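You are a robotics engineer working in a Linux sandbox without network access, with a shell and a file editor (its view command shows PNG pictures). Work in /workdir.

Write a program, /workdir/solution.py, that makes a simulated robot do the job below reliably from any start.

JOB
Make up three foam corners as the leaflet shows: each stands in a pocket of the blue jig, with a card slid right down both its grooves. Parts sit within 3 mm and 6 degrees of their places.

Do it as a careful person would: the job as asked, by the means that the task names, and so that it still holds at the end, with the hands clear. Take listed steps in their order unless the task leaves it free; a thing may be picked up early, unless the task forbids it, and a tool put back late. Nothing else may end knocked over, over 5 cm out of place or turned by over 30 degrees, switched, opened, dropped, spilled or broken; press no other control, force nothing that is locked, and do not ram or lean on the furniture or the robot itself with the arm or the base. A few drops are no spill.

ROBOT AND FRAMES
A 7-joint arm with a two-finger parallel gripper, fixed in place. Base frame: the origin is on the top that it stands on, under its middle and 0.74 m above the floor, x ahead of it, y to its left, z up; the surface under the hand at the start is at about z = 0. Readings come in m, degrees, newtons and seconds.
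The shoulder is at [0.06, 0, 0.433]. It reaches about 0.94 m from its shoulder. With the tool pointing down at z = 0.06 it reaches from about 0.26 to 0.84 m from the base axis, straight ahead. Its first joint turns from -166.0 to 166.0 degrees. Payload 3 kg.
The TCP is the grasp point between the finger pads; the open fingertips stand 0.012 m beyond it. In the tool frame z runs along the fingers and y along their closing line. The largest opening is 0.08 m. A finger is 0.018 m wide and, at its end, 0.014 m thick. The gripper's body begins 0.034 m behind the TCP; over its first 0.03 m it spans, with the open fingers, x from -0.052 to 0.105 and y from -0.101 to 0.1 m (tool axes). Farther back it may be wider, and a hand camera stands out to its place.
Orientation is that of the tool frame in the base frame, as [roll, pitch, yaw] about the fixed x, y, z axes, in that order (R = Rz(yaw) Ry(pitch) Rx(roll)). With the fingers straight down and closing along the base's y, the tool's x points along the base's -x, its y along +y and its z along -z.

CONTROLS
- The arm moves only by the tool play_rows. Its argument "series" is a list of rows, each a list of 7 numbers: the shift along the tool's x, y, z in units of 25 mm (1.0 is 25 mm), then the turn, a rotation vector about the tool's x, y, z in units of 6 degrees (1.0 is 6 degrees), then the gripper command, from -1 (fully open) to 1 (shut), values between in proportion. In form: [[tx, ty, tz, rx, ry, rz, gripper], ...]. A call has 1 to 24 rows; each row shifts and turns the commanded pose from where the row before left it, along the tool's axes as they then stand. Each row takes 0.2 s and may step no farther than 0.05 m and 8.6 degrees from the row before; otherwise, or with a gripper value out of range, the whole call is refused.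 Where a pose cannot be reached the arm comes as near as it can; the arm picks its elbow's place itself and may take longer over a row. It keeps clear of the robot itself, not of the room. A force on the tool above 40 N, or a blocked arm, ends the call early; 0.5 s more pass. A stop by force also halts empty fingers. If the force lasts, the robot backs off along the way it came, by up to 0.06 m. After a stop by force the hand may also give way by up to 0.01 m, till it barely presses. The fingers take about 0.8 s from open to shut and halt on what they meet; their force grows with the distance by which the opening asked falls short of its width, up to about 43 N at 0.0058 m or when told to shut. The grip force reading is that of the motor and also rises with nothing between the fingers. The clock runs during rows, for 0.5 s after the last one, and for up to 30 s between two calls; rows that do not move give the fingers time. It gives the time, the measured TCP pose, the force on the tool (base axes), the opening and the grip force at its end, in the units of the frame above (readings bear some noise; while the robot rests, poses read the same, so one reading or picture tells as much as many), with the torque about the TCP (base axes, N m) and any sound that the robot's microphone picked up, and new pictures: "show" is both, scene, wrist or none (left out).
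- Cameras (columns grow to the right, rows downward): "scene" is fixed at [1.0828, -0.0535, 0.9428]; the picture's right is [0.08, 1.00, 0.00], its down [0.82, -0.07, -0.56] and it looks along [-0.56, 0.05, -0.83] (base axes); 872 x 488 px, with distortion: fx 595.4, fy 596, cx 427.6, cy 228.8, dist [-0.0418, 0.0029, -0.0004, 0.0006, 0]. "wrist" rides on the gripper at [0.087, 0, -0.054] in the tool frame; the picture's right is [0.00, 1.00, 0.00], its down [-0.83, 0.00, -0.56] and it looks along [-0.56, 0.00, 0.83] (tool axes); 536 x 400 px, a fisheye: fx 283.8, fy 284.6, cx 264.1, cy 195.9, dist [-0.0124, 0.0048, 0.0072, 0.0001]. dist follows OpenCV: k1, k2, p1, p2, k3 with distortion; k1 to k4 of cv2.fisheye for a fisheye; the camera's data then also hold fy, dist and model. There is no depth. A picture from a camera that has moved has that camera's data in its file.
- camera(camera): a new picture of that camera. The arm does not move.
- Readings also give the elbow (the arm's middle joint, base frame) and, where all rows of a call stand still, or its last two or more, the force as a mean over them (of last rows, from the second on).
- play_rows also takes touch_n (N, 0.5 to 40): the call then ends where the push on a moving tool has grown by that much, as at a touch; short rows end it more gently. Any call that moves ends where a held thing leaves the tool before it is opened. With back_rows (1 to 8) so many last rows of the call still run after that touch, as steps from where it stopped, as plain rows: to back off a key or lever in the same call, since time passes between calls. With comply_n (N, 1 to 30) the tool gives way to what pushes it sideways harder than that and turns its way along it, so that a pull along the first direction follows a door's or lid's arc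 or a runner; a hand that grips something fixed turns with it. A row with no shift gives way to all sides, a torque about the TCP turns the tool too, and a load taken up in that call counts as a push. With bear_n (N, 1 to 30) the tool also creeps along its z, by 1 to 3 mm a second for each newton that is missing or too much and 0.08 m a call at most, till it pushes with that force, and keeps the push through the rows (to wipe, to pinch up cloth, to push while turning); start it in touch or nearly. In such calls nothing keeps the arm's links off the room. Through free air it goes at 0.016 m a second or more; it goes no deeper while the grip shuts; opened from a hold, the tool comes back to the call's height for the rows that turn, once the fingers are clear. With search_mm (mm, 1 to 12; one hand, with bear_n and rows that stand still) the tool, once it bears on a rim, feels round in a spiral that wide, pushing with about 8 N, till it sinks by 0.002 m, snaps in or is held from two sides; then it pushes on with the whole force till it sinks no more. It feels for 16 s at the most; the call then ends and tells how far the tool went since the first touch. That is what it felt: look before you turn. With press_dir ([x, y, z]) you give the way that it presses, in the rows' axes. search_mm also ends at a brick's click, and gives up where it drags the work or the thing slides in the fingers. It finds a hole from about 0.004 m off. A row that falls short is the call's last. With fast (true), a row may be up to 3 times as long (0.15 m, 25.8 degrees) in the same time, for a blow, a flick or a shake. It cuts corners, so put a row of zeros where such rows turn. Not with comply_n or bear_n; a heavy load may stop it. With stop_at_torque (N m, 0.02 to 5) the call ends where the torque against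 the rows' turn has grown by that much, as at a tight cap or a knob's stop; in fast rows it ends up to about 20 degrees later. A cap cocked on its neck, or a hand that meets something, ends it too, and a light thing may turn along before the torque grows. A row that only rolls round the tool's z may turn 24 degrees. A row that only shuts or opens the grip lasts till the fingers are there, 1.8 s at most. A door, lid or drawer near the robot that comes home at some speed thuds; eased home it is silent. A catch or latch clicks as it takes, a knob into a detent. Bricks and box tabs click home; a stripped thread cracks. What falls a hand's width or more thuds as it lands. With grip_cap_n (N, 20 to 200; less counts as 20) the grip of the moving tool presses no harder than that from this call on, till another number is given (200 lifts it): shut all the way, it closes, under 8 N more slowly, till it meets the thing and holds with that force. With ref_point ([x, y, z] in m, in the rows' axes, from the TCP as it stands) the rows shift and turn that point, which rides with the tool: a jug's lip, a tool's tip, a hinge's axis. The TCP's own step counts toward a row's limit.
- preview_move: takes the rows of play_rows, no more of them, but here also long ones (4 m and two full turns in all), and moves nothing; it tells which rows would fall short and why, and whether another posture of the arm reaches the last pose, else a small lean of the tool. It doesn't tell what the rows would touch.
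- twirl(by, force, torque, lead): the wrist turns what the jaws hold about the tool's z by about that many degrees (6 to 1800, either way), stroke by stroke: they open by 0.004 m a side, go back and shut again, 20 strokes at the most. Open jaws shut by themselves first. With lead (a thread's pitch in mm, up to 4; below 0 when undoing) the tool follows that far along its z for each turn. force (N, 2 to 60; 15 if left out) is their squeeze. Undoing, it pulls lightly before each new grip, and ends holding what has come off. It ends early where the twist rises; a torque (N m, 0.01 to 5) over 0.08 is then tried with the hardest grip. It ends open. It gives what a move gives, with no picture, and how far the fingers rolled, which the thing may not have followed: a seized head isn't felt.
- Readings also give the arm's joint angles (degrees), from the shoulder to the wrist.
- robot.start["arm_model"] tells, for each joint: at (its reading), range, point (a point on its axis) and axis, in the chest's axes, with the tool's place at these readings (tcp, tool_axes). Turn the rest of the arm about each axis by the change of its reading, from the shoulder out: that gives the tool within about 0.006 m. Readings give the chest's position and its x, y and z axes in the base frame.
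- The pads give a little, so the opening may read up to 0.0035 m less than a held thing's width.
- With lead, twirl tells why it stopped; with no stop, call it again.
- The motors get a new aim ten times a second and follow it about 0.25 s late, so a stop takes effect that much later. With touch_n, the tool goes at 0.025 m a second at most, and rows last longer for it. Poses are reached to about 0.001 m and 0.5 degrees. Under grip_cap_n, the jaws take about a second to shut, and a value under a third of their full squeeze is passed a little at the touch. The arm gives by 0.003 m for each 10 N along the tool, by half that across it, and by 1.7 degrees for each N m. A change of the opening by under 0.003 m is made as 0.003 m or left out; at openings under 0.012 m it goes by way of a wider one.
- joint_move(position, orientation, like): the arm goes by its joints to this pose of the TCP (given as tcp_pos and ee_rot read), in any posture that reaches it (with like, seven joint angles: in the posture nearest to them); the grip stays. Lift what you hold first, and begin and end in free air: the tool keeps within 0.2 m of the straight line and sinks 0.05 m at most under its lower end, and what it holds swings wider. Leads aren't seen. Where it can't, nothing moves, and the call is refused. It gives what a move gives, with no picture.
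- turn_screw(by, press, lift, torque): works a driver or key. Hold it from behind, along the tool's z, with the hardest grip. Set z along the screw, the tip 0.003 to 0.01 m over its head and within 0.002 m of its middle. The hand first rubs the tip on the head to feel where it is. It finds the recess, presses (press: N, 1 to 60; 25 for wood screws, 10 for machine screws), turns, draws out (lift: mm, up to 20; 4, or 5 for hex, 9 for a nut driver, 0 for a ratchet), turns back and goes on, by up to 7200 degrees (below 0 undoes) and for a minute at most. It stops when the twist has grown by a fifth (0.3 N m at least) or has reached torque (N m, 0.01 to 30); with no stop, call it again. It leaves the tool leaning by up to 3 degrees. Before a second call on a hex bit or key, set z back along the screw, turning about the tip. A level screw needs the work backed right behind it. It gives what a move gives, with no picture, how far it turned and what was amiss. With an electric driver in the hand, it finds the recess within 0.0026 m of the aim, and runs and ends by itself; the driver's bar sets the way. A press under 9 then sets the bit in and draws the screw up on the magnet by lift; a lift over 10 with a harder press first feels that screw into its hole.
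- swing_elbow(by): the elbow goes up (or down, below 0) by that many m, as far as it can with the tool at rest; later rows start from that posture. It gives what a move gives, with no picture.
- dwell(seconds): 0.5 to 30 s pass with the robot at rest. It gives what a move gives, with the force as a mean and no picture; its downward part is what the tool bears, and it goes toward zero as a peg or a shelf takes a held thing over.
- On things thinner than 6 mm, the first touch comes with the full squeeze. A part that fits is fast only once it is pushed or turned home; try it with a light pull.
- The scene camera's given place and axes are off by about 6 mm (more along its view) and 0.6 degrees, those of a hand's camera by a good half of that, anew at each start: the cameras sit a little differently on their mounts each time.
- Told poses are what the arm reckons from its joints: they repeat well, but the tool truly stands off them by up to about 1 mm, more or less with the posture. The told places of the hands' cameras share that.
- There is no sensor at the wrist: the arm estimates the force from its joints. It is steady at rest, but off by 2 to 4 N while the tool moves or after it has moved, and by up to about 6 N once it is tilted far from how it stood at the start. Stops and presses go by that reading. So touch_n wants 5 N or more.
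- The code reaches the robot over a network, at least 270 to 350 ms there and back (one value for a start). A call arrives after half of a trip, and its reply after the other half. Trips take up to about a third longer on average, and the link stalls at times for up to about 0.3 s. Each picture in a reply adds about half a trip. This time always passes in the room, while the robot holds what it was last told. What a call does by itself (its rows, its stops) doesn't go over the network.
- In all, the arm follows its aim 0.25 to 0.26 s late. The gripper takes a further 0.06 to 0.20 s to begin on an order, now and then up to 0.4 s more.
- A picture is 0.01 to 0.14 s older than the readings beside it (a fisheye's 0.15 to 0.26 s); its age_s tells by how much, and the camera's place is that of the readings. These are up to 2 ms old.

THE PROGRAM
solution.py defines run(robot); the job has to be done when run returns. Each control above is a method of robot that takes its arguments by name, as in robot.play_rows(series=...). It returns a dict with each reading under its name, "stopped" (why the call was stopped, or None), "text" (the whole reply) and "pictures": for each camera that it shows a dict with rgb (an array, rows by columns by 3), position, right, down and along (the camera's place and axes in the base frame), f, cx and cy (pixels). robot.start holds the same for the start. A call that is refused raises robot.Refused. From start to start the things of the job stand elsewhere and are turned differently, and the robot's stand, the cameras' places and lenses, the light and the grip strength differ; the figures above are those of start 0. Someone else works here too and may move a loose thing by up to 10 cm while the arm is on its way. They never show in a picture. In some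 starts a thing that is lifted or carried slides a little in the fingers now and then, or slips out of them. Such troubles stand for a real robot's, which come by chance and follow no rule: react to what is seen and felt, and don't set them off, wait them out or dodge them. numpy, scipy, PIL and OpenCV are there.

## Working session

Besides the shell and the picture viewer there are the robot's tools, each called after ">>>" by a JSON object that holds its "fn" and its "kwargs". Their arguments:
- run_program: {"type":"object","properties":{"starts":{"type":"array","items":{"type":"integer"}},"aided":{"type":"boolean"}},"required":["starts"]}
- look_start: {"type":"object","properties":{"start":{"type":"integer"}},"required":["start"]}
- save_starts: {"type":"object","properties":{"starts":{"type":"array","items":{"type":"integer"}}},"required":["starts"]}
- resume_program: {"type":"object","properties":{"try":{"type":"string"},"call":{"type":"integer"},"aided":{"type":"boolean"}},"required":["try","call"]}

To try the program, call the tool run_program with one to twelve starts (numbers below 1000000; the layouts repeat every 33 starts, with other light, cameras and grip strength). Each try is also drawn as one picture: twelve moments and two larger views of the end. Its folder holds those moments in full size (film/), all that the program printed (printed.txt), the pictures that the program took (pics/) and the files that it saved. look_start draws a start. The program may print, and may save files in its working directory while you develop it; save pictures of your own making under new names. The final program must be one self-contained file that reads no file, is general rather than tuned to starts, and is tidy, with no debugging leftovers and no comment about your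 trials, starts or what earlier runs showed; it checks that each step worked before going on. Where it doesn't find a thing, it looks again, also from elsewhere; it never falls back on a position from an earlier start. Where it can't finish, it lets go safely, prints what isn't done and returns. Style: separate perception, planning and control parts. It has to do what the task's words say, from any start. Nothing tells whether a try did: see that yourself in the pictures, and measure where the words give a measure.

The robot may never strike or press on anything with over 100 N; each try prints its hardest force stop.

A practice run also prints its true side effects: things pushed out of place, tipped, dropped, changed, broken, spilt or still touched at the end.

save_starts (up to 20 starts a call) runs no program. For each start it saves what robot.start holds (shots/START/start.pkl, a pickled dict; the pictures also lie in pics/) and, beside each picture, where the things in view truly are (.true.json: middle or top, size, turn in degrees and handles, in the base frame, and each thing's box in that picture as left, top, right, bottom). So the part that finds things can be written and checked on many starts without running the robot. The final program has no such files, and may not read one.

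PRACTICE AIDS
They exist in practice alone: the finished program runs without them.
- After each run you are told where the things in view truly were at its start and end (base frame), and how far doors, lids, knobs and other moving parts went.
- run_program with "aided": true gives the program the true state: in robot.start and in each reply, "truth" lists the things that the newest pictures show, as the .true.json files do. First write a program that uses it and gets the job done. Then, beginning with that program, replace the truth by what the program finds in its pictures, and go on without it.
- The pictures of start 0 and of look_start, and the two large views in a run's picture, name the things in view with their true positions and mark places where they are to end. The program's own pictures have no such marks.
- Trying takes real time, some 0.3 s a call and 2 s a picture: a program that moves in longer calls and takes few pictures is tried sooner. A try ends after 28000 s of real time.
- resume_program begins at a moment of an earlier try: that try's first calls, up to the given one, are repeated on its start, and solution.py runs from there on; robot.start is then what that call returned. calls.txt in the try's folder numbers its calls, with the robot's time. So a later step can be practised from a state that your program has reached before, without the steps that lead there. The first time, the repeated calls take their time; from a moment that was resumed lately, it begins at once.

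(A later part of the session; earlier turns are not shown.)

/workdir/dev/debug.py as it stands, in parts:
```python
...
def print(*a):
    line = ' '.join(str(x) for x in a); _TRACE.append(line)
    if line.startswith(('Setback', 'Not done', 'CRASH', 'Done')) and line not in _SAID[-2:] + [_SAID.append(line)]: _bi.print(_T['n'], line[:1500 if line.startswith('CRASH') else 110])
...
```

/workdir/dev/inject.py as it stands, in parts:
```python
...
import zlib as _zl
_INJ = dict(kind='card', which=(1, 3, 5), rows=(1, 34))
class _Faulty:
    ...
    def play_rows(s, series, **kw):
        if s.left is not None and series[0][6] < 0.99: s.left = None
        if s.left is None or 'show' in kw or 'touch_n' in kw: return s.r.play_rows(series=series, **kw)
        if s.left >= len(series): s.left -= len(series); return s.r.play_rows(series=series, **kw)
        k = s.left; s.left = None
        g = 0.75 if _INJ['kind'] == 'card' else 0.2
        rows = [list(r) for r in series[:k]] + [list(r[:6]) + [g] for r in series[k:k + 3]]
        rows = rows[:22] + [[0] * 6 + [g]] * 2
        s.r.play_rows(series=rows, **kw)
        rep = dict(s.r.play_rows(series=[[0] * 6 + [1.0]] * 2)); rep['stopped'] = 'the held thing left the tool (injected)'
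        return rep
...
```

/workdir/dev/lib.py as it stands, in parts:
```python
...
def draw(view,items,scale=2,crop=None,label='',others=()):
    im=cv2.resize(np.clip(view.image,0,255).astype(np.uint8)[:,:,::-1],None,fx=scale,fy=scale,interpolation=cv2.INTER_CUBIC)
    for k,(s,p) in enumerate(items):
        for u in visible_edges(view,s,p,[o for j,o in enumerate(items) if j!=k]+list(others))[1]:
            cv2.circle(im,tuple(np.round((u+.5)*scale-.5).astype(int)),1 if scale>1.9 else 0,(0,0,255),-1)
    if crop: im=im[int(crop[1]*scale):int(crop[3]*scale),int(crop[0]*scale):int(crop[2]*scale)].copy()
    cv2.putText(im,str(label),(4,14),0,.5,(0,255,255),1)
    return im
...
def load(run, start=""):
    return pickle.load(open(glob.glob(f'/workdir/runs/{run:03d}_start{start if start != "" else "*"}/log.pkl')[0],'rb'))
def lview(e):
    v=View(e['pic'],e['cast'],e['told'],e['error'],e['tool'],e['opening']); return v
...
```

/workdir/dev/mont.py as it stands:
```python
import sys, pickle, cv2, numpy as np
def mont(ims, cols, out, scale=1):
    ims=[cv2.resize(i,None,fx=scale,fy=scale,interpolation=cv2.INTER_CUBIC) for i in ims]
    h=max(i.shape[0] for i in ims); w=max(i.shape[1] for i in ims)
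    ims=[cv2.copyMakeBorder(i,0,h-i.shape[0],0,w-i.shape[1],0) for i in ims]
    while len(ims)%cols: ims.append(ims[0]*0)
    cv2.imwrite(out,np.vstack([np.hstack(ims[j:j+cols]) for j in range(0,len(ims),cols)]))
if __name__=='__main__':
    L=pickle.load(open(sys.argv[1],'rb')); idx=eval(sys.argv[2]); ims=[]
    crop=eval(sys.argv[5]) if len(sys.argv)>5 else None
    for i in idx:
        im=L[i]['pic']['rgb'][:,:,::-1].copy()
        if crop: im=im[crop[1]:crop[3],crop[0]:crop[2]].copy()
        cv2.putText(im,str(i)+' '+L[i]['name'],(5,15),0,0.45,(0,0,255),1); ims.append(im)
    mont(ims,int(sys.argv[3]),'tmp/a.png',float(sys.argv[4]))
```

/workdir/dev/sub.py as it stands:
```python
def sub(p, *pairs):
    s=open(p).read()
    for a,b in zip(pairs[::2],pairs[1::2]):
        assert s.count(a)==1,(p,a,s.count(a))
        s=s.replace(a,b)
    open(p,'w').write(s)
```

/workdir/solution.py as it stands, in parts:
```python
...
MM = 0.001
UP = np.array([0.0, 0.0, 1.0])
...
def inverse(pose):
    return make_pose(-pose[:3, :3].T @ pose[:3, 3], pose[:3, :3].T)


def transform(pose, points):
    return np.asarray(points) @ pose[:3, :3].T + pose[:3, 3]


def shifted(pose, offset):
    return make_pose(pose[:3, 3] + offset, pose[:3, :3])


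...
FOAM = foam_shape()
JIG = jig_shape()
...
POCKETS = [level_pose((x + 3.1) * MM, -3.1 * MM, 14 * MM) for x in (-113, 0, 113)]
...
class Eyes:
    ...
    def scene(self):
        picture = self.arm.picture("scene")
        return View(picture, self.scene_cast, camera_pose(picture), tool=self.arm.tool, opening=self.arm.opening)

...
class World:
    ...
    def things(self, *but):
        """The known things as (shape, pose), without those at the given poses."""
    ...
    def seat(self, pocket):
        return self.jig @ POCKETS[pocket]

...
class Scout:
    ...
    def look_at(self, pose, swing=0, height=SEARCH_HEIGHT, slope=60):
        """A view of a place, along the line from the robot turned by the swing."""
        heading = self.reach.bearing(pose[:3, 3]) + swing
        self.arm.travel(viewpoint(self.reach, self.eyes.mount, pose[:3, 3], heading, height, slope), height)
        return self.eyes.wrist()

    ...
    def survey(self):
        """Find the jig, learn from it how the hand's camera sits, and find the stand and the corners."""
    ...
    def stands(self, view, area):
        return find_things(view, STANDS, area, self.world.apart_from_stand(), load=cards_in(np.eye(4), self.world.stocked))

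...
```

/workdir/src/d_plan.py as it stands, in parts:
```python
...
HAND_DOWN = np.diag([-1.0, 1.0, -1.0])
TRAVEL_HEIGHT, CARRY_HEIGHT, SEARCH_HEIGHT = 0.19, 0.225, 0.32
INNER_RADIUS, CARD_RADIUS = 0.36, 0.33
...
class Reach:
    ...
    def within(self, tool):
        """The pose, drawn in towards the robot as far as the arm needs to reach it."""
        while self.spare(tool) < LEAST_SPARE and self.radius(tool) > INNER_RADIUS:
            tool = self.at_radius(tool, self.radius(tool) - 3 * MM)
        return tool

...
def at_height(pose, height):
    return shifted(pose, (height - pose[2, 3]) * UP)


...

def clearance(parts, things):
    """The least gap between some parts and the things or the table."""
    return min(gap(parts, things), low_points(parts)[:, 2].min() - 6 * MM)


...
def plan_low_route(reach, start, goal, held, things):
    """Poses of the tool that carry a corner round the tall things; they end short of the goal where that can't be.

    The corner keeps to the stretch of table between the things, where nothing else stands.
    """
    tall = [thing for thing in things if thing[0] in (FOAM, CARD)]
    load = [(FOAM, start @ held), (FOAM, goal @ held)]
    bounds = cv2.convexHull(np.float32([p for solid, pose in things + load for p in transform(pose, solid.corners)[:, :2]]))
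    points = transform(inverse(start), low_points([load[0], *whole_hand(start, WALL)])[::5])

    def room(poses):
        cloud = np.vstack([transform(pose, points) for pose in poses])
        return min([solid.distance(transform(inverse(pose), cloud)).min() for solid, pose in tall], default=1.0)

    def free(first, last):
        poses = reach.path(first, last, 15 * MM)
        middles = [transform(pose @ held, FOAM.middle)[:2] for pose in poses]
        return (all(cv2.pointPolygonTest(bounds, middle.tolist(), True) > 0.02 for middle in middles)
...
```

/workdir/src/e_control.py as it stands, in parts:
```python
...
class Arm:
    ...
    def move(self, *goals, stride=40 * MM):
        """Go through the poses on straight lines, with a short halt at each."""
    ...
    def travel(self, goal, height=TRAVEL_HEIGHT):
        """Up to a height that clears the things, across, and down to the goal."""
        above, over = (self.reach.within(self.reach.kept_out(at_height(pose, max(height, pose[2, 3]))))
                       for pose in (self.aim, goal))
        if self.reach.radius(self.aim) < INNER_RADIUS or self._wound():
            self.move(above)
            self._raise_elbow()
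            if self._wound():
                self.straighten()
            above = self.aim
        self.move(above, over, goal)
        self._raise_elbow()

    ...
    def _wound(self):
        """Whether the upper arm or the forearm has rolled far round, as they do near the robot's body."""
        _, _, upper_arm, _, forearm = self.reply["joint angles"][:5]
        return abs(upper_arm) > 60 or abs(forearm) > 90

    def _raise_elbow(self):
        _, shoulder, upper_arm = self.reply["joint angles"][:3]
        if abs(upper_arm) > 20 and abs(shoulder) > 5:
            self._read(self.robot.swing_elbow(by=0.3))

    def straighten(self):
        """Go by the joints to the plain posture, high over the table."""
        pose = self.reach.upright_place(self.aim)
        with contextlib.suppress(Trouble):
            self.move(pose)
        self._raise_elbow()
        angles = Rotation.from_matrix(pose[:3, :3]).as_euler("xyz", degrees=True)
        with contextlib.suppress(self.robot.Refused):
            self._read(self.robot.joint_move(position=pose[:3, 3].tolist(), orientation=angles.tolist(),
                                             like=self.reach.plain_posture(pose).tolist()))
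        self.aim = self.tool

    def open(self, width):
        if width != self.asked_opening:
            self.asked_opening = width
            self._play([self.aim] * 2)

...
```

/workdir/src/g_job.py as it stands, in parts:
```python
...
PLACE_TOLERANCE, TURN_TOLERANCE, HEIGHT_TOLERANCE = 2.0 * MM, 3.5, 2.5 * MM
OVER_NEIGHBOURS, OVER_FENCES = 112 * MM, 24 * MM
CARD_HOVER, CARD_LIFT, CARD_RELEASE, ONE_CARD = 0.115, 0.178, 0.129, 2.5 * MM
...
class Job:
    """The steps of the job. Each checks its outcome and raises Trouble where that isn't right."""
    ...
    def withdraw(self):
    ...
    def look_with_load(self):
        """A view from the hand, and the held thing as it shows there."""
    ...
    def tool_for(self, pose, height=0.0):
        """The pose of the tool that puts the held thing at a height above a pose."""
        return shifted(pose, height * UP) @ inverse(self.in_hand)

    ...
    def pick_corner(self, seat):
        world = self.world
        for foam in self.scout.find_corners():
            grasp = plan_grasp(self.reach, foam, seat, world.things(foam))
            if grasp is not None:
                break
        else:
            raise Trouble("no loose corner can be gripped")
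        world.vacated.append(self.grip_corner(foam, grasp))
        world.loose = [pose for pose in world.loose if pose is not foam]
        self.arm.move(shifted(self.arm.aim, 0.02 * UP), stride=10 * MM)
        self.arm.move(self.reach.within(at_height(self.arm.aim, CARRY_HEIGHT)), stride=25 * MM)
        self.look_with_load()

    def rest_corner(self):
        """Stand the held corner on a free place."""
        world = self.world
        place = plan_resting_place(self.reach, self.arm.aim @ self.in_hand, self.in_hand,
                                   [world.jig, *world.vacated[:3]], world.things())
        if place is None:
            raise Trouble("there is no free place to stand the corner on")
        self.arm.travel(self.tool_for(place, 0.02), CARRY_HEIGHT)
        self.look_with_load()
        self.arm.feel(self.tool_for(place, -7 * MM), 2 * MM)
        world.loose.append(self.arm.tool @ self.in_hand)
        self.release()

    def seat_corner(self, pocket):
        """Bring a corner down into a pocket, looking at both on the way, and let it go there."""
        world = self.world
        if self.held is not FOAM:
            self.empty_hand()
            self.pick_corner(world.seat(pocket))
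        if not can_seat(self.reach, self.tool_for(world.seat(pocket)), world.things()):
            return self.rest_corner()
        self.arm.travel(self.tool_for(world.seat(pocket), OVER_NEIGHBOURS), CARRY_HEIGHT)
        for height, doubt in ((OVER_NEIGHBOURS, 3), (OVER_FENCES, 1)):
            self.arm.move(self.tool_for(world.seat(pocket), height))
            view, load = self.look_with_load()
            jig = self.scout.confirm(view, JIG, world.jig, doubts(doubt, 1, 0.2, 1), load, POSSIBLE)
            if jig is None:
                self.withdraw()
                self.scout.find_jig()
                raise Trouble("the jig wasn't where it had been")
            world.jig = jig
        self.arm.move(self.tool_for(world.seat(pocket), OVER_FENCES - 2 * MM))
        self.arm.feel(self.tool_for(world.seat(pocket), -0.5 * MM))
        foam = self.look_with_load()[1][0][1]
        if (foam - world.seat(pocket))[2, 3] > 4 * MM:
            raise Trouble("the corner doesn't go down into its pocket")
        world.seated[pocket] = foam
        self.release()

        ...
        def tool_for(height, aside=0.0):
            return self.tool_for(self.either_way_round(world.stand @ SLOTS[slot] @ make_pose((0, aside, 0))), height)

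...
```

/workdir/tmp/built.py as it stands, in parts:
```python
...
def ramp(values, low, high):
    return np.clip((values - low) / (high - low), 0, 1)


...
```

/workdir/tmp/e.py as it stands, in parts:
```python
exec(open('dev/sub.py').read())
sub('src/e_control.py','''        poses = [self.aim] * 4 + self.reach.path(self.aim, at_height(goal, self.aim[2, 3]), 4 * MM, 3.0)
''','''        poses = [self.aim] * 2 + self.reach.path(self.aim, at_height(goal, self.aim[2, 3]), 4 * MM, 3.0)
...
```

```bash
cd /workdir; python3 - <<'EOF'
exec(open('dev/sub.py').read())
sub('src/d_plan.py',
'''    load = [(FOAM, start @ held), (FOAM, goal @ held)]
    bounds = cv2.convexHull(np.float32([p for solid, pose in things + load for p in transform(pose, solid.corners)[:, :2]]))
''','''    load = [(FOAM, start @ held), (FOAM, goal @ held)]
    bounds = cv2.convexHull(np.float32([point for solid, pose in things + load if solid in (FOAM, JIG)
                                        for point in transform(pose, solid.corners)[:, :2]]))
''',
"The corner keeps to the stretch of table between the things, where nothing else stands.",
"The corner keeps to the stretch of table between the jig and the corners, where nothing else stands.",
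"TRAVEL_HEIGHT, CARRY_HEIGHT, SEARCH_HEIGHT = 0.19, 0.225, 0.32", "TRAVEL_HEIGHT, CARRY_HEIGHT, SEARCH_HEIGHT = 0.19, 0.225, 0.32",
"def clearance(parts, things):", '''def lowest(solid, pose):
    return transform(pose, solid.corners)[:, 2].min()


def clearance(parts, things):''')
sub('src/e_control.py', "self._raise_elbow()\n            if self._wound():", "self.raise_elbow()\n            if self._wound():",
"        self.move(above, over, goal)\n        self._raise_elbow()", "        self.move(above, over, goal)\n        self.raise_elbow()",
"def _raise_elbow(self)", "def raise_elbow(self)", "            self.move(pose)\n        self._raise_elbow()", "            self.move(pose)\n        self.raise_elbow()")
sub('src/g_job.py',
"OVER_NEIGHBOURS, OVER_FENCES = 112 * MM, 24 * MM", "OVER_NEIGHBOURS, OVER_FENCES, LOW_CARRY = 112 * MM, 24 * MM, 48 * MM",
'''        self.arm.move(shifted(self.arm.aim, 0.02 * UP), stride=10 * MM)
        self.arm.move(self.reach.within(at_height(self.arm.aim, CARRY_HEIGHT)), stride=25 * MM)
        self.look_with_load()
''','''        rise = max(LOW_CARRY - lowest(FOAM, self.arm.aim @ self.in_hand), 0.02)
        self.arm.move(self.reach.within(shifted(self.arm.aim, rise * UP)), stride=10 * MM)
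        self.look_with_load()

    def carry_corner(self, place):
        """Take the held corner to above a place, low over the table as far as there is a way; gives how high above."""
        world, arm = self.world, self.arm
        height = LOW_CARRY - place[2, 3]
        goal = self.tool_for(place, height)
        if len(world.loose) + len(world.seated) == len(POCKETS) - 1 and arm.aim[2, 3] < TRAVEL_HEIGHT:
            route = plan_low_route(self.reach, arm.aim, goal, self.in_hand, world.things())
            arm.move(*route, stride=25 * MM)
            if route[-1] is goal:
                arm.raise_elbow()
                return height
        arm.travel(self.tool_for(place, OVER_NEIGHBOURS), CARRY_HEIGHT)
        return OVER_NEIGHBOURS
''',
'''        self.arm.travel(self.tool_for(place, 0.02), CARRY_HEIGHT)
        self.look_with_load()
''','''        self.carry_corner(place)
        self.arm.move(self.tool_for(place, 0.02))
        self.look_with_load()
''',
'''        self.arm.travel(self.tool_for(world.seat(pocket), OVER_NEIGHBOURS), CARRY_HEIGHT)
        for height, doubt in ((OVER_NEIGHBOURS, 3), (OVER_FENCES, 1)):
''','''        for height, doubt in ((self.carry_corner(world.seat(pocket)), 3), (OVER_FENCES, 1)):
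''')
EOF
python3 dev/tlow.py | tail -1
cat > dev/exp6.py <<'EOF'

def _run(robot):
    job=Job(robot); arm,world,scout,reach=job.arm,job.world,job.scout,job.reach
    scout.survey()
    for pocket in range(3):
        try: job.seat_corner(pocket)
        except Trouble as t:
            job.withdraw()
            v=scout.look_at(arm.aim); job.eyes.scene()
            print('Done',[(np.round(np.array(x['centre'])*1e3).astype(int).tolist(),x['tilt'],x['foot_top_z'][0]) for x in _T['truth'] if 'foam' in x['name'] and (x['tilt']>2 or x['foot_top_z'][0]>0.007)])
            try: job.seat_corner(pocket)
            except Trouble as t: print('Done failed again',t); job.withdraw()
EOF
sed -i "s/_INJ = dict(kind='card', which=(1, 3, 5), rows=(1, 34))/_INJ = dict(kind='card', which=(1, 3, 5), rows=(1, 34))/" dev/inject.py
(cat src/*.py dev/debug.py dev/exp6.py dev/inject.py; echo "_INJ = dict(kind='foam', which=(1, 3, 5), rows=(4, 26))") > solution.py
```

```text
86 99 0.00704483139503545
```

>>> {"fn": "run_program", "kwargs": {"starts": [18,19,20,21,22,29], "aided": true}}

```text
start 18: the program ran to its end; ended at 202 s after 94 calls; force stops 0; side effects: none; picture: runs/030_start18/film.png
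truly, at the start (base frame, m): corner jig middle [0.494, -0.123, 0.015], turned -96.0 degrees; grooved foam corner middle [0.721, -0.422, 0.056], turned 137.0 degrees; kraft facing card middle [0.326, 0.09, 0.047], turned 135.0 degrees; kraft facing card middle [0.285, 0.049, 0.047], turned 135.0 degrees; grooved foam corner middle [0.636, -0.328, 0.056], turned -135.0 degrees; kraft facing card middle [0.248, 0.012, 0.047], turned 135.0 degrees; kraft facing card middle [0.264, 0.147, 0.047], turned 135.0 degrees; grooved foam corner middle [0.77, -0.29, 0.056], turned 46.0 degrees; kraft facing card middle [0.225, 0.108, 0.047], turned 135.0 degrees; kraft facing card middle [0.186, 0.069, 0.047], turned 135.0 degrees; card stand middle [0.256, 0.079, 0.012], turned 135.0 degrees
truly, at the end (base frame, m): corner jig middle [0.494, -0.123, 0.015], turned -96.0 degrees; grooved foam corner middle [0.478, -0.239, 0.064], turned -96.0 degrees; kraft facing card middle [0.326, 0.09, 0.047], turned 135.0 degrees; kraft facing card middle [0.285, 0.049, 0.047], turned 135.0 degrees; grooved foam corner middle [0.406, 0.002, 0.032], turned -102.0 degrees; kraft facing card middle [0.248, 0.012, 0.047], turned 135.0 degrees; kraft facing card middle [0.264, 0.147, 0.047], turned 135.0 degrees; grooved foam corner middle [0.49, -0.126, 0.064], turned -96.0 degrees; kraft facing card middle [0.225, 0.108, 0.047], turned 135.0 degrees; kraft facing card middle [0.186, 0.069, 0.047], turned 135.0 degrees; corner board middle [0.723, -0.333, 0.003], turned 133.0 degrees; corner leaflet middle [0.239, -0.345, 0.133], turned 147.0 degrees; card stand middle [0.256, 0.079, 0.012], turned 135.0 degrees
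33 Done [([540, -55, 264], 5, 0.21)]
34 Done failed again stopped in row 9: the held thing left the tool; the commanded pose is now the measured one
70 Done [([406, 2, 32], 107, -0.043), ([490, -126, 64], 0, 0.014)]

start 19: the program ran to its end; ended at 262 s after 116 calls; force stops 0; side effects: none; picture: runs/030_start19/film.png
truly, at the start (base frame, m): corner jig middle [0.498, 0.361, 0.015], turned 50.0 degrees; grooved foam corner middle [0.858, 0.275, 0.056], turned -176.0 degrees; kraft facing card middle [0.217, 0.394, 0.047], turned 180.0 degrees; kraft facing card middle [0.217, 0.335, 0.047], turned 180.0 degrees; grooved foam corner middle [0.732, 0.277, 0.056], turned -88.0 degrees; kraft facing card middle [0.217, 0.284, 0.047], turned 180.0 degrees; kraft facing card middle [0.133, 0.39, 0.047], turned 180.0 degrees; grooved foam corner middle [0.795, 0.401, 0.056], turned 93.0 degrees; kraft facing card middle [0.133, 0.335, 0.047], turned 180.0 degrees; kraft facing card middle [0.133, 0.28, 0.047], turned 180.0 degrees; corner leaflet middle [0.514, 0.034, 0.133], turned -178.0 degrees
truly, at the end (base frame, m): corner jig middle [0.498, 0.361, 0.015], turned 50.0 degrees; grooved foam corner middle [0.503, 0.36, 0.064], turned 50.0 degrees; kraft facing card middle [0.217, 0.394, 0.047], turned 180.0 degrees; kraft facing card middle [0.217, 0.335, 0.047], turned 180.0 degrees; grooved foam corner middle [0.564, 0.27, 0.053], turned -40.0 degrees; kraft facing card middle [0.217, 0.284, 0.047], turned 180.0 degrees; kraft facing card middle [0.133, 0.39, 0.047], turned 180.0 degrees; grooved foam corner middle [0.43, 0.274, 0.064], turned 50.0 degrees; kraft facing card middle [0.133, 0.335, 0.047], turned 180.0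 degrees; kraft facing card middle [0.133, 0.28, 0.047], turned 180.0 degrees; corner leaflet middle [0.514, 0.034, 0.133], turned -178.0 degrees; corner board middle [0.795, 0.337, 0.003], turned 180.0 degrees
34 Done [([565, 305, 61], 73, 0.0)]
69 Done [([568, 299, 59], 71, 0.0), ([430, 274, 64], 0, 0.014)]
103 Done [([503, 360, 64], 0, 0.014), ([564, 270, 53], 82, 0.0), ([430, 274, 64], 0, 0.014)]
112 Done failed again the corner isn't where it was

start 20: the program ran to its end; ended at 148 s after 71 calls; force stops 2, the hardest at 40 N; side effects: none; picture: runs/030_start20/film.png
truly, at the start (base frame, m): corner jig middle [0.448, 0.305, 0.015], turned 144.0 degrees; grooved foam corner middle [0.858, 0.225, 0.056], turned -176.0 degrees; kraft facing card middle [0.217, 0.344, 0.047], turned 180.0 degrees; kraft facing card middle [0.217, 0.285, 0.047], turned 180.0 degrees; grooved foam corner middle [0.732, 0.227, 0.056], turned -88.0 degrees; kraft facing card middle [0.217, 0.234, 0.047], turned 180.0 degrees; kraft facing card middle [0.133, 0.34, 0.047], turned 180.0 degrees; grooved foam corner middle [0.779, 0.422, 0.055], turned 50.0 degrees; kraft facing card middle [0.133, 0.285, 0.047], turned 180.0 degrees; kraft facing card middle [0.133, 0.23, 0.047], turned 180.0 degrees; card stand middle [0.175, 0.287, 0.012], turned 180.0 degrees
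truly, at the end (base frame, m): corner jig middle [0.448, 0.305, 0.015], turned 144.0 degrees; grooved foam corner middle [0.858, 0.225, 0.056], turned -176.0 degrees; kraft facing card middle [0.217, 0.344, 0.047], turned 180.0 degrees; kraft facing card middle [0.217, 0.285, 0.047], turned 180.0 degrees; grooved foam corner middle [0.706, 0.253, 0.056], turned -168.0 degrees; kraft facing card middle [0.217, 0.234, 0.047], turned 180.0 degrees; kraft facing card middle [0.133, 0.34, 0.047], turned 180.0 degrees; grooved foam corner middle [0.779, 0.422, 0.055], turned 50.0 degrees; kraft facing card middle [0.133, 0.285, 0.047], turned 180.0 degrees; kraft facing card middle [0.133, 0.23, 0.047], turned 180.0 degrees; corner board middle [0.795, 0.287, 0.003], turned -180.0 degrees; corner leaflet middle [0.515, -0.02, 0.133], turned 178.0 degrees
33 Done [([575, 271, 260], 6, 0.205), ([779, 422, 55], 5, 0.0)]
39 Done failed again stopped in row 1: the force on the tool passed its limit at 40 N (the readings are from afte
50 Done [([419, 348, 268], 7, 0.211), ([779, 422, 55], 5, 0.0)]
60 Done failed again the corner doesn't go down into its pocket

start 21: the program ran to its end; ended at 209 s after 98 calls; force stops 0; side effects: none; picture: runs/030_start21/film.png
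truly, at the start (base frame, m): corner jig middle [0.423, 0.37, 0.015], turned -101.0 degrees; grooved foam corner middle [0.85, 0.273, 0.055], turned 134.0 degrees; kraft facing card middle [0.167, 0.394, 0.047], turned 180.0 degrees; kraft facing card middle [0.167, 0.335, 0.047], turned 180.0 degrees; grooved foam corner middle [0.65, 0.289, 0.056], turned -88.0 degrees; kraft facing card middle [0.167, 0.284, 0.047], turned 180.0 degrees; kraft facing card middle [0.083, 0.39, 0.047], turned 180.0 degrees; grooved foam corner middle [0.695, 0.486, 0.056], turned 137.0 degrees; kraft facing card middle [0.083, 0.335, 0.047], turned 180.0 degrees; kraft facing card middle [0.083, 0.28, 0.047], turned 180.0 degrees; card stand middle [0.125, 0.337, 0.012], turned 180.0 degrees; corner leaflet middle [0.482, 0.023, 0.133], turned 175.0 degrees; corner board middle [0.714, 0.349, 0.003], turned 180.0 degrees
truly, at the end (base frame, m): corner jig middle [0.423, 0.37, 0.015], turned -101.0 degrees; grooved foam corner middle [0.398, 0.256, 0.064], turned -101.0 degrees; kraft facing card middle [0.167, 0.394, 0.047], turned 180.0 degrees; kraft facing card middle [0.167, 0.335, 0.047], turned 180.0 degrees; grooved foam corner middle [0.44, 0.478, 0.064], turned -101.0 degrees; kraft facing card middle [0.167, 0.284, 0.047], turned 180.0 degrees; kraft facing card middle [0.083, 0.39, 0.047], turned 180.0 degrees; grooved foam corner middle [0.42, 0.366, 0.064], turned -101.0 degrees; kraft facing card middle [0.083, 0.335, 0.047], turned 180.0 degrees; kraft facing card middle [0.083, 0.28, 0.047], turned 180.0 degrees; corner leaflet middle [0.482, 0.023, 0.133], turned 175.0 degrees; corner board middle [0.714, 0.349, 0.003], turned 180.0 degrees; card stand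 middle [0.125, 0.337, 0.012], turned 180.0 degrees
32 Done [([850, 273, 55], 5, 0.0)]
67 Done [([850, 273, 55], 5, 0.0), ([440, 478, 64], 0, 0.014), ([481, 340, 259], 5, 0.204)]

start 22: the program ran to its end; ended at 299 s after 124 calls; force stops 1, the hardest at 40 N; side effects: none; picture: runs/030_start22/film.png
truly, at the start (base frame, m): corner jig middle [0.433, 0.37, 0.015], turned 77.0 degrees; grooved foam corner middle [0.846, 0.331, 0.056], turned -170.0 degrees; kraft facing card middle [0.217, 0.394, 0.047], turned 180.0 degrees; kraft facing card middle [0.217, 0.335, 0.047], turned 180.0 degrees; grooved foam corner middle [0.72, 0.32, 0.056], turned -82.0 degrees; kraft facing card middle [0.217, 0.284, 0.047], turned 180.0 degrees; kraft facing card middle [0.133, 0.39, 0.047], turned 180.0 degrees; grooved foam corner middle [0.77, 0.45, 0.056], turned 99.0 degrees; kraft facing card middle [0.133, 0.335, 0.047], turned 180.0 degrees; kraft facing card middle [0.133, 0.28, 0.047], turned 180.0 degrees; corner leaflet middle [0.539, 0.038, 0.133], turned -177.0 degrees; corner board middle [0.777, 0.386, 0.003], turned -174.0 degrees; card stand middle [0.175, 0.337, 0.012], turned 180.0 degrees
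truly, at the end (base frame, m): corner jig middle [0.433, 0.37, 0.015], turned 77.0 degrees; grooved foam corner middle [0.846, 0.331, 0.056], turned -170.0 degrees; kraft facing card middle [0.217, 0.394, 0.047], turned 180.0 degrees; kraft facing card middle [0.217, 0.335, 0.047], turned 180.0 degrees; grooved foam corner middle [0.434, 0.27, 0.078], turned 78.0 degrees; kraft facing card middle [0.217, 0.284, 0.047], turned 180.0 degrees; kraft facing card middle [0.133, 0.39, 0.047], turned 180.0 degrees; grooved foam corner middle [0.461, 0.483, 0.064], turned 77.0 degrees; kraft facing card middle [0.133, 0.335, 0.047], turned 180.0 degrees; kraft facing card middle [0.133, 0.28, 0.047], turned 180.0 degrees; card stand middle [0.175, 0.337, 0.012], turned 180.0 degrees; corner board middle [0.777, 0.386, 0.003], turned -174.0 degrees
36 Done [([446, 262, 82], 21, 0.014)]
52 Done failed again stopped in row 3: the force on the tool passed its limit at 40 N (the readings are from afte
86 Done [([434, 270, 78], 14, 0.014), ([419, 378, 300], 4, 0.246)]
113 Done failed again the jig is nowhere to be seen

start 29: the program ran to its end; ended at 335 s after 137 calls; force stops 0; side effects: fc corner3 is still touched; picture: runs/030_start29/film.png
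truly, at the start (base frame, m): corner jig middle [0.418, 0.313, 0.015], turned -159.0 degrees; grooved foam corner middle [0.808, 0.275, 0.056], turned -176.0 degrees; kraft facing card middle [0.172, 0.393, 0.047], turned 179.0 degrees; kraft facing card middle [0.171, 0.335, 0.047], turned 179.0 degrees; grooved foam corner middle [0.682, 0.277, 0.056], turned -88.0 degrees; kraft facing card middle [0.17, 0.283, 0.047], turned 179.0 degrees; kraft facing card middle [0.088, 0.391, 0.047], turned 179.0 degrees; grooved foam corner middle [0.745, 0.401, 0.056], turned 93.0 degrees; kraft facing card middle [0.087, 0.336, 0.047], turned 179.0 degrees; kraft facing card middle [0.086, 0.281, 0.047], turned 179.0 degrees; corner leaflet middle [0.396, 0.035, 0.133], turned 172.0 degrees; corner board middle [0.745, 0.337, 0.003], turned -180.0 degrees
truly, at the end (base frame, m): corner jig middle [0.418, 0.313, 0.015], turned -159.0 degrees; grooved foam corner middle [0.808, 0.275, 0.056], turned -176.0 degrees; kraft facing card middle [0.172, 0.393, 0.047], turned 179.0 degrees; kraft facing card middle [0.171, 0.335, 0.047], turned 179.0 degrees; grooved foam corner middle [0.393, 0.34, 0.034], turned -57.0 degrees; kraft facing card middle [0.17, 0.283, 0.047], turned 179.0 degrees; kraft facing card middle [0.088, 0.391, 0.047], turned 179.0 degrees; grooved foam corner middle [0.523, 0.386, 0.362], turned 126.0 degrees; kraft facing card middle [0.087, 0.336, 0.047], turned 179.0 degrees; kraft facing card middle [0.086, 0.281, 0.047], turned 179.0 degrees
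38 Done [([519, 355, 64], 0, 0.014)]
67 Done [([518, 355, 64], 0, 0.014)]
77 Done failed again the held thing left the tool (injected)
112 Done [([393, 340, 34], 99, -0.036), ([605, 446, 267], 3, 0.214)]
135 Done failed again the jig is nowhere to be seen
```

```bash
cd /workdir; sed -i "s/g = 0.75 if _INJ\['kind'\] == 'card' else 0.2/g = 0.75 if _INJ['kind'] == 'card' else -0.4/; s/rows = rows\[:22\] + \[\[0\] \* 6 + \[g\]\] \* 2/rows = rows[:21] + [[0] * 6 + [g]] * 3/" dev/inject.py
cat > dev/exp6.py <<'EOF'

def _run(robot):
    job=Job(robot); arm,world,scout,reach=job.arm,job.world,job.scout,job.reach
    scout.survey(); out=[]; bad=0
    for k in range(7):
        try: job.seat_corner(len(world.seated))
        except Trouble as t:
            job.withdraw(); at=arm.aim
            for sw in (0,80,-80): v=scout.look_at(at,sw,0.24)
            job.eyes.scene()
            fs=[x for x in _T['truth'] if 'foam' in x['name']]
            x=min(fs,key=lambda x:np.linalg.norm(np.array(x['centre'][:2])-at[:2,3]))
            c=transform(inverse(world.jig),x['centre'])*1e3
            print('Done',str(t)[:25],'jig frame',c.round(),'tilt',x['tilt'],'view',v.index)
            if x['tilt']>8: break
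            if abs(c[0])<220 and abs(c[1])<110: break
EOF
sed -i "s/for k in range(7)/for k in range(5)/" dev/exp6.py
(cat src/*.py dev/debug.py dev/exp6.py dev/inject.py; echo "_INJ = dict(kind='foam', which=range(1,9), rows=(3, 22))") > solution.py
```

```text
(no output)
```

>>> {"fn": "run_program", "kwargs": {"starts": [18,19,20,21,22,29,23,24], "aided": true}}

```text
start 18: the program ran to its end; ended at 96 s after 39 calls; force stops 0; side effects: none; picture: runs/031_start18/film.png
truly, at the start (base frame, m): corner jig middle [0.494, -0.123, 0.015], turned -96.0 degrees; grooved foam corner middle [0.721, -0.422, 0.056], turned 137.0 degrees; kraft facing card middle [0.326, 0.09, 0.047], turned 135.0 degrees; kraft facing card middle [0.285, 0.049, 0.047], turned 135.0 degrees; grooved foam corner middle [0.636, -0.328, 0.056], turned -135.0 degrees; kraft facing card middle [0.248, 0.012, 0.047], turned 135.0 degrees; kraft facing card middle [0.264, 0.147, 0.047], turned 135.0 degrees; grooved foam corner middle [0.77, -0.29, 0.056], turned 46.0 degrees; kraft facing card middle [0.225, 0.108, 0.047], turned 135.0 degrees; kraft facing card middle [0.186, 0.069, 0.047], turned 135.0 degrees; card stand middle [0.256, 0.079, 0.012], turned 135.0 degrees
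truly, at the end (base frame, m): corner jig middle [0.494, -0.123, 0.015], turned -96.0 degrees; grooved foam corner middle [0.721, -0.422, 0.056], turned 137.0 degrees; kraft facing card middle [0.326, 0.09, 0.047], turned 135.0 degrees; kraft facing card middle [0.285, 0.049, 0.047], turned 135.0 degrees; grooved foam corner middle [0.582, -0.195, 0.064], turned -105.0 degrees; kraft facing card middle [0.248, 0.012, 0.047], turned 135.0 degrees; kraft facing card middle [0.264, 0.147, 0.047], turned 135.0 degrees; grooved foam corner middle [0.77, -0.29, 0.056], turned 46.0 degrees; kraft facing card middle [0.225, 0.108, 0.047], turned 135.0 degrees; kraft facing card middle [0.186, 0.069, 0.047], turned 135.0 degrees; corner board middle [0.723, -0.333, 0.003], turned 133.0 degrees; corner leaflet middle [0.239, -0.345, 0.133], turned 147.0 degrees
38 Done the held thing left the t jig frame [63. 95. 64.] tilt 24 view 12

start 19: the program ran to its end; ended at 153 s after 62 calls; force stops 0; side effects: none; picture: runs/031_start19/film.png
truly, at the start (base frame, m): corner jig middle [0.498, 0.361, 0.015], turned 50.0 degrees; grooved foam corner middle [0.858, 0.275, 0.056], turned -176.0 degrees; kraft facing card middle [0.217, 0.394, 0.047], turned 180.0 degrees; kraft facing card middle [0.217, 0.335, 0.047], turned 180.0 degrees; grooved foam corner middle [0.732, 0.277, 0.056], turned -88.0 degrees; kraft facing card middle [0.217, 0.284, 0.047], turned 180.0 degrees; kraft facing card middle [0.133, 0.39, 0.047], turned 180.0 degrees; grooved foam corner middle [0.795, 0.401, 0.056], turned 93.0 degrees; kraft facing card middle [0.133, 0.335, 0.047], turned 180.0 degrees; kraft facing card middle [0.133, 0.28, 0.047], turned 180.0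 degrees; corner leaflet middle [0.514, 0.034, 0.133], turned -178.0 degrees
truly, at the end (base frame, m): corner jig middle [0.498, 0.361, 0.015], turned 50.0 degrees; grooved foam corner middle [0.858, 0.275, 0.056], turned -176.0 degrees; kraft facing card middle [0.217, 0.394, 0.047], turned 180.0 degrees; kraft facing card middle [0.217, 0.335, 0.047], turned 180.0 degrees; grooved foam corner middle [0.431, 0.274, 0.064], turned 51.0 degrees; kraft facing card middle [0.217, 0.284, 0.047], turned 180.0 degrees; kraft facing card middle [0.133, 0.39, 0.047], turned 180.0 degrees; grooved foam corner middle [0.795, 0.401, 0.056], turned 93.0 degrees; kraft facing card middle [0.133, 0.335, 0.047], turned 180.0 degrees; kraft facing card middle [0.133, 0.28, 0.047], turned 180.0 degrees; corner leaflet middle [0.514, 0.034, 0.133], turned -178.0 degrees; card stand middle [0.175, 0.337, 0.012], turned 180.0 degrees; corner board middle [0.795, 0.337, 0.003], turned -180.0 degrees
38 Done the held thing left the t jig frame [  15. -156.   55.] tilt 6 view 12
60 Done the held thing left the t jig frame [-108.   -4.   64.] tilt 0 view 19

start 20: the program ran to its end; ended at 127 s after 50 calls; force stops 0; side effects: none; picture: runs/031_start20/film.png
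truly, at the start (base frame, m): corner jig middle [0.448, 0.305, 0.015], turned 144.0 degrees; grooved foam corner middle [0.858, 0.225, 0.056], turned -176.0 degrees; kraft facing card middle [0.217, 0.344, 0.047], turned 180.0 degrees; kraft facing card middle [0.217, 0.285, 0.047], turned 180.0 degrees; grooved foam corner middle [0.732, 0.227, 0.056], turned -88.0 degrees; kraft facing card middle [0.217, 0.234, 0.047], turned 180.0 degrees; kraft facing card middle [0.133, 0.34, 0.047], turned 180.0 degrees; grooved foam corner middle [0.779, 0.422, 0.055], turned 50.0 degrees; kraft facing card middle [0.133, 0.285, 0.047], turned 180.0 degrees; kraft facing card middle [0.133, 0.23, 0.047], turned 180.0 degrees; card stand middle [0.175, 0.287, 0.012], turned 180.0 degrees
truly, at the end (base frame, m): corner jig middle [0.448, 0.305, 0.015], turned 144.0 degrees; grooved foam corner middle [0.858, 0.225, 0.056], turned -176.0 degrees; kraft facing card middle [0.217, 0.344, 0.047], turned 180.0 degrees; kraft facing card middle [0.217, 0.285, 0.047], turned 180.0 degrees; grooved foam corner middle [0.641, 0.291, 0.052], turned -134.0 degrees; kraft facing card middle [0.217, 0.234, 0.047], turned 180.0 degrees; kraft facing card middle [0.133, 0.34, 0.047], turned 180.0 degrees; grooved foam corner middle [0.779, 0.422, 0.055], turned 50.0 degrees; kraft facing card middle [0.133, 0.285, 0.047], turned 180.0 degrees; kraft facing card middle [0.133, 0.23, 0.047], turned 180.0 degrees; corner board middle [0.795, 0.287, 0.003], turned 180.0 degrees; corner leaflet middle [0.515, -0.02, 0.133], turned 178.0 degrees
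30 Done the corner isn't where it jig frame [-255. -159.   56.] tilt 0 view 11
49 Done the held thing left the t jig frame [-163. -102.   52.] tilt 7 view 18

start 21: the program ran to its end; ended at 273 s after 120 calls; force stops 0; side effects: none; picture: runs/031_start21/film.png
truly, at the start (base frame, m): corner jig middle [0.423, 0.37, 0.015], turned -101.0 degrees; grooved foam corner middle [0.85, 0.273, 0.055], turned 134.0 degrees; kraft facing card middle [0.167, 0.394, 0.047], turned 180.0 degrees; kraft facing card middle [0.167, 0.335, 0.047], turned 180.0 degrees; grooved foam corner middle [0.65, 0.289, 0.056], turned -88.0 degrees; kraft facing card middle [0.167, 0.284, 0.047], turned 180.0 degrees; kraft facing card middle [0.083, 0.39, 0.047], turned 180.0 degrees; grooved foam corner middle [0.695, 0.486, 0.056], turned 137.0 degrees; kraft facing card middle [0.083, 0.335, 0.047], turned 180.0 degrees; kraft facing card middle [0.083, 0.28, 0.047], turned 180.0 degrees; card stand middle [0.125, 0.337, 0.012], turned 180.0 degrees; corner leaflet middle [0.482, 0.023, 0.133], turned 175.0 degrees; corner board middle [0.714, 0.349, 0.003], turned 180.0 degrees
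truly, at the end (base frame, m): corner jig middle [0.423, 0.37, 0.015], turned -101.0 degrees; grooved foam corner middle [0.949, 0.42, 0.021], turned 132.0 degrees; kraft facing card middle [0.167, 0.394, 0.047], turned 180.0 degrees; kraft facing card middle [0.167, 0.335, 0.047], turned 180.0 degrees; grooved foam corner middle [0.44, 0.478, 0.064], turned -101.0 degrees; kraft facing card middle [0.167, 0.284, 0.047], turned 180.0 degrees; kraft facing card middle [0.083, 0.39, 0.047], turned 180.0 degrees; grooved foam corner middle [0.532, 0.325, 0.05], turned 159.0 degrees; kraft facing card middle [0.083, 0.335, 0.047], turned 180.0 degrees; kraft facing card middle [0.083, 0.28, 0.047], turned 180.0 degrees; corner board middle [0.714, 0.349, 0.003], turned 180.0 degrees; corner leaflet middle [0.482, 0.023, 0.133], turned 175.0 degrees
37 Done the held thing left the t jig frame [ 30. 240.  56.] tilt 0 view 11
77 Done the held thing left the t jig frame [-95. 175.  56.] tilt 0 view 24
98 Done the held thing left the t jig frame [ 24. 116.  50.] tilt 0 view 31
116 Done the held thing left the t jig frame [-149.  507.   21.] tilt 90 view 38

start 22: the program ran to its end; ended at 105 s after 42 calls; force stops 0; side effects: none; picture: runs/031_start22/film.png
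truly, at the start (base frame, m): corner jig middle [0.433, 0.37, 0.015], turned 77.0 degrees; grooved foam corner middle [0.846, 0.331, 0.056], turned -170.0 degrees; kraft facing card middle [0.217, 0.394, 0.047], turned 180.0 degrees; kraft facing card middle [0.217, 0.335, 0.047], turned 180.0 degrees; grooved foam corner middle [0.72, 0.32, 0.056], turned -82.0 degrees; kraft facing card middle [0.217, 0.284, 0.047], turned 180.0 degrees; kraft facing card middle [0.133, 0.39, 0.047], turned 180.0 degrees; grooved foam corner middle [0.77, 0.45, 0.056], turned 99.0 degrees; kraft facing card middle [0.133, 0.335, 0.047], turned 180.0 degrees; kraft facing card middle [0.133, 0.28, 0.047], turned 180.0 degrees; corner leaflet middle [0.539, 0.038, 0.133], turned -177.0 degrees; corner board middle [0.777, 0.386, 0.003], turned -174.0 degrees; card stand middle [0.175, 0.337, 0.012], turned 180.0 degrees
truly, at the end (base frame, m): corner jig middle [0.433, 0.37, 0.015], turned 77.0 degrees; grooved foam corner middle [0.846, 0.331, 0.056], turned -170.0 degrees; kraft facing card middle [0.217, 0.394, 0.047], turned 180.0 degrees; kraft facing card middle [0.217, 0.335, 0.047], turned 180.0 degrees; grooved foam corner middle [0.543, 0.274, 0.053], turned 24.0 degrees; kraft facing card middle [0.217, 0.284, 0.047], turned 180.0 degrees; kraft facing card middle [0.133, 0.39, 0.047], turned 180.0 degrees; grooved foam corner middle [0.77, 0.45, 0.056], turned 99.0 degrees; kraft facing card middle [0.133, 0.335, 0.047], turned 180.0 degrees; kraft facing card middle [0.133, 0.28, 0.047], turned 180.0 degrees; corner leaflet middle [0.539, 0.038, 0.133], turned -177.0 degrees; corner board middle [0.777, 0.386, 0.003], turned -174.0 degrees; card stand middle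 [0.175, 0.337, 0.012], turned 180.0 degrees
41 Done the held thing left the t jig frame [ -69. -129.   53.] tilt 10 view 12

start 29: the program ran to its end; ended at 101 s after 40 calls; force stops 0; side effects: fc corner2 is still touched; picture: runs/031_start29/film.png
truly, at the start (base frame, m): corner jig middle [0.418, 0.313, 0.015], turned -159.0 degrees; grooved foam corner middle [0.808, 0.275, 0.056], turned -176.0 degrees; kraft facing card middle [0.172, 0.393, 0.047], turned 179.0 degrees; kraft facing card middle [0.171, 0.335, 0.047], turned 179.0 degrees; grooved foam corner middle [0.682, 0.277, 0.056], turned -88.0 degrees; kraft facing card middle [0.17, 0.283, 0.047], turned 179.0 degrees; kraft facing card middle [0.088, 0.391, 0.047], turned 179.0 degrees; grooved foam corner middle [0.745, 0.401, 0.056], turned 93.0 degrees; kraft facing card middle [0.087, 0.336, 0.047], turned 179.0 degrees; kraft facing card middle [0.086, 0.281, 0.047], turned 179.0 degrees; corner leaflet middle [0.396, 0.035, 0.133], turned 172.0 degrees; corner board middle [0.745, 0.337, 0.003], turned -180.0 degrees
truly, at the end (base frame, m): corner jig middle [0.418, 0.313, 0.015], turned -159.0 degrees; grooved foam corner middle [0.808, 0.275, 0.056], turned -176.0 degrees; kraft facing card middle [0.172, 0.393, 0.047], turned 179.0 degrees; kraft facing card middle [0.171, 0.335, 0.047], turned 179.0 degrees; grooved foam corner middle [0.589, 0.297, 0.18], turned 135.0 degrees; kraft facing card middle [0.17, 0.283, 0.047], turned 179.0 degrees; kraft facing card middle [0.088, 0.391, 0.047], turned 179.0 degrees; grooved foam corner middle [0.745, 0.401, 0.056], turned 93.0 degrees; kraft facing card middle [0.087, 0.336, 0.047], turned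 179.0 degrees; kraft facing card middle [0.086, 0.281, 0.047], turned 179.0 degrees; corner board middle [0.745, 0.337, 0.003], turned 180.0 degrees; corner leaflet middle [0.396, 0.035, 0.133], turned 172.0 degrees
39 Done the held thing left the t jig frame [-153.   76.  180.] tilt 5 view 12

start 23: the program ran to its end; ended at 102 s after 40 calls; force stops 0; side effects: none; picture: runs/031_start23/film.png
truly, at the start (base frame, m): corner jig middle [0.504, 0.369, 0.015], turned -61.0 degrees; grooved foam corner middle [0.91, 0.247, 0.056], turned 82.0 degrees; kraft facing card middle [0.231, 0.394, 0.047], turned 166.0 degrees; kraft facing card middle [0.217, 0.337, 0.047], turned 166.0 degrees; grooved foam corner middle [0.721, 0.277, 0.056], turned -89.0 degrees; kraft facing card middle [0.204, 0.287, 0.047], turned 166.0 degrees; kraft facing card middle [0.148, 0.411, 0.047], turned 166.0 degrees; grooved foam corner middle [0.791, 0.458, 0.056], turned -142.0 degrees; kraft facing card middle [0.135, 0.357, 0.047], turned 166.0 degrees; kraft facing card middle [0.122, 0.304, 0.047], turned 166.0 degrees; corner leaflet middle [0.472, 0.05, 0.133], turned 172.0 degrees
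truly, at the end (base frame, m): corner jig middle [0.504, 0.369, 0.015], turned -61.0 degrees; grooved foam corner middle [0.91, 0.247, 0.056], turned 82.0 degrees; kraft facing card middle [0.231, 0.394, 0.047], turned 166.0 degrees; kraft facing card middle [0.217, 0.337, 0.047], turned 166.0 degrees; grooved foam corner middle [0.663, 0.296, 0.056], turned -79.0 degrees; kraft facing card middle [0.204, 0.287, 0.047], turned 166.0 degrees; kraft facing card middle [0.148, 0.411, 0.047], turned 166.0 degrees; grooved foam corner middle [0.791, 0.458, 0.056], turned -142.0 degrees; kraft facing card middle [0.135, 0.357, 0.047], turned 166.0 degrees; kraft facing card middle [0.122, 0.304, 0.047], turned 166.0 degrees; corner board middle [0.785, 0.336, 0.003], turned 179.0 degrees; corner leaflet middle [0.472, 0.05, 0.133], turned 172.0 degrees
39 Done the held thing left the t jig frame [140. 104.  56.] tilt 0 view 12

start 24: the program ran to its end; ended at 102 s after 39 calls; force stops 0; side effects: fc corner2 is still touched; picture: runs/031_start24/film.png
truly, at the start (base frame, m): corner jig middle [0.404, 0.305, 0.015], turned 10.0 degrees; grooved foam corner middle [0.9, 0.252, 0.054], turned 137.0 degrees; kraft facing card middle [0.167, 0.394, 0.047], turned 180.0 degrees; kraft facing card middle [0.167, 0.335, 0.047], turned 180.0 degrees; grooved foam corner middle [0.665, 0.275, 0.056], turned -89.0 degrees; kraft facing card middle [0.167, 0.284, 0.047], turned 180.0 degrees; kraft facing card middle [0.083, 0.39, 0.047], turned 180.0 degrees; grooved foam corner middle [0.745, 0.463, 0.056], turned -131.0 degrees; kraft facing card middle [0.083, 0.335, 0.047], turned 180.0 degrees; kraft facing card middle [0.083, 0.28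, 0.047], turned 180.0 degrees; corner leaflet middle [0.443, 0.037, 0.133], turned -172.0 degrees; card stand middle [0.125, 0.337, 0.012], turned 180.0 degrees
truly, at the end (base frame, m): corner jig middle [0.404, 0.305, 0.015], turned 10.0 degrees; grooved foam corner middle [0.9, 0.252, 0.054], turned 137.0 degrees; kraft facing card middle [0.167, 0.394, 0.047], turned 180.0 degrees; kraft facing card middle [0.167, 0.335, 0.047], turned 180.0 degrees; grooved foam corner middle [0.477, 0.319, 0.186], turned 139.0 degrees; kraft facing card middle [0.167, 0.284, 0.047], turned 180.0 degrees; kraft facing card middle [0.083, 0.39, 0.047], turned 180.0 degrees; grooved foam corner middle [0.745, 0.463, 0.056], turned -131.0 degrees; kraft facing card middle [0.083, 0.335, 0.047], turned 180.0 degrees; kraft facing card middle [0.083, 0.28, 0.047], turned 180.0 degrees; corner leaflet middle [0.443, 0.037, 0.133], turned -172.0 degrees; corner board middle [0.73, 0.334, 0.003], turned 179.0 degrees; card stand middle [0.125, 0.337, 0.012], turned 180.0 degrees
38 Done the held thing left the t jig frame [ 75.   1. 186.] tilt 11 view 12
```

```bash
cd /workdir; cat > dev/tpale.py <<'EOF'
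exec(open('/workdir/dev/lib.py').read())
ims=[]
for run,st,i in ((31,18,12),(31,21,37),(31,22,11),(29,15,25),(29,14,24)):
    v=lview(load(run,st)[i])
    red, green, blue = np.moveaxis(np.log(v.image + 4) - v.cast, -1, 0)
    warmth, greenness = red - blue, green - red
    pale = ramp(-warmth, -0.38, -0.28) * ramp(-greenness, -0.14, -0.08) * ramp(warmth, -0.45, -0.3) * ramp(green, np.log(25), np.log(45))
    ims.append(np.vstack([draw(v,[],0.7),cv2.resize(np.dstack([pale*255]*3).astype(np.uint8),None,fx=.7,fy=.7)]))
mont(ims,5,'tmp/a.png')
EOF
python3 dev/tpale.py
```

```text
(no output)
```

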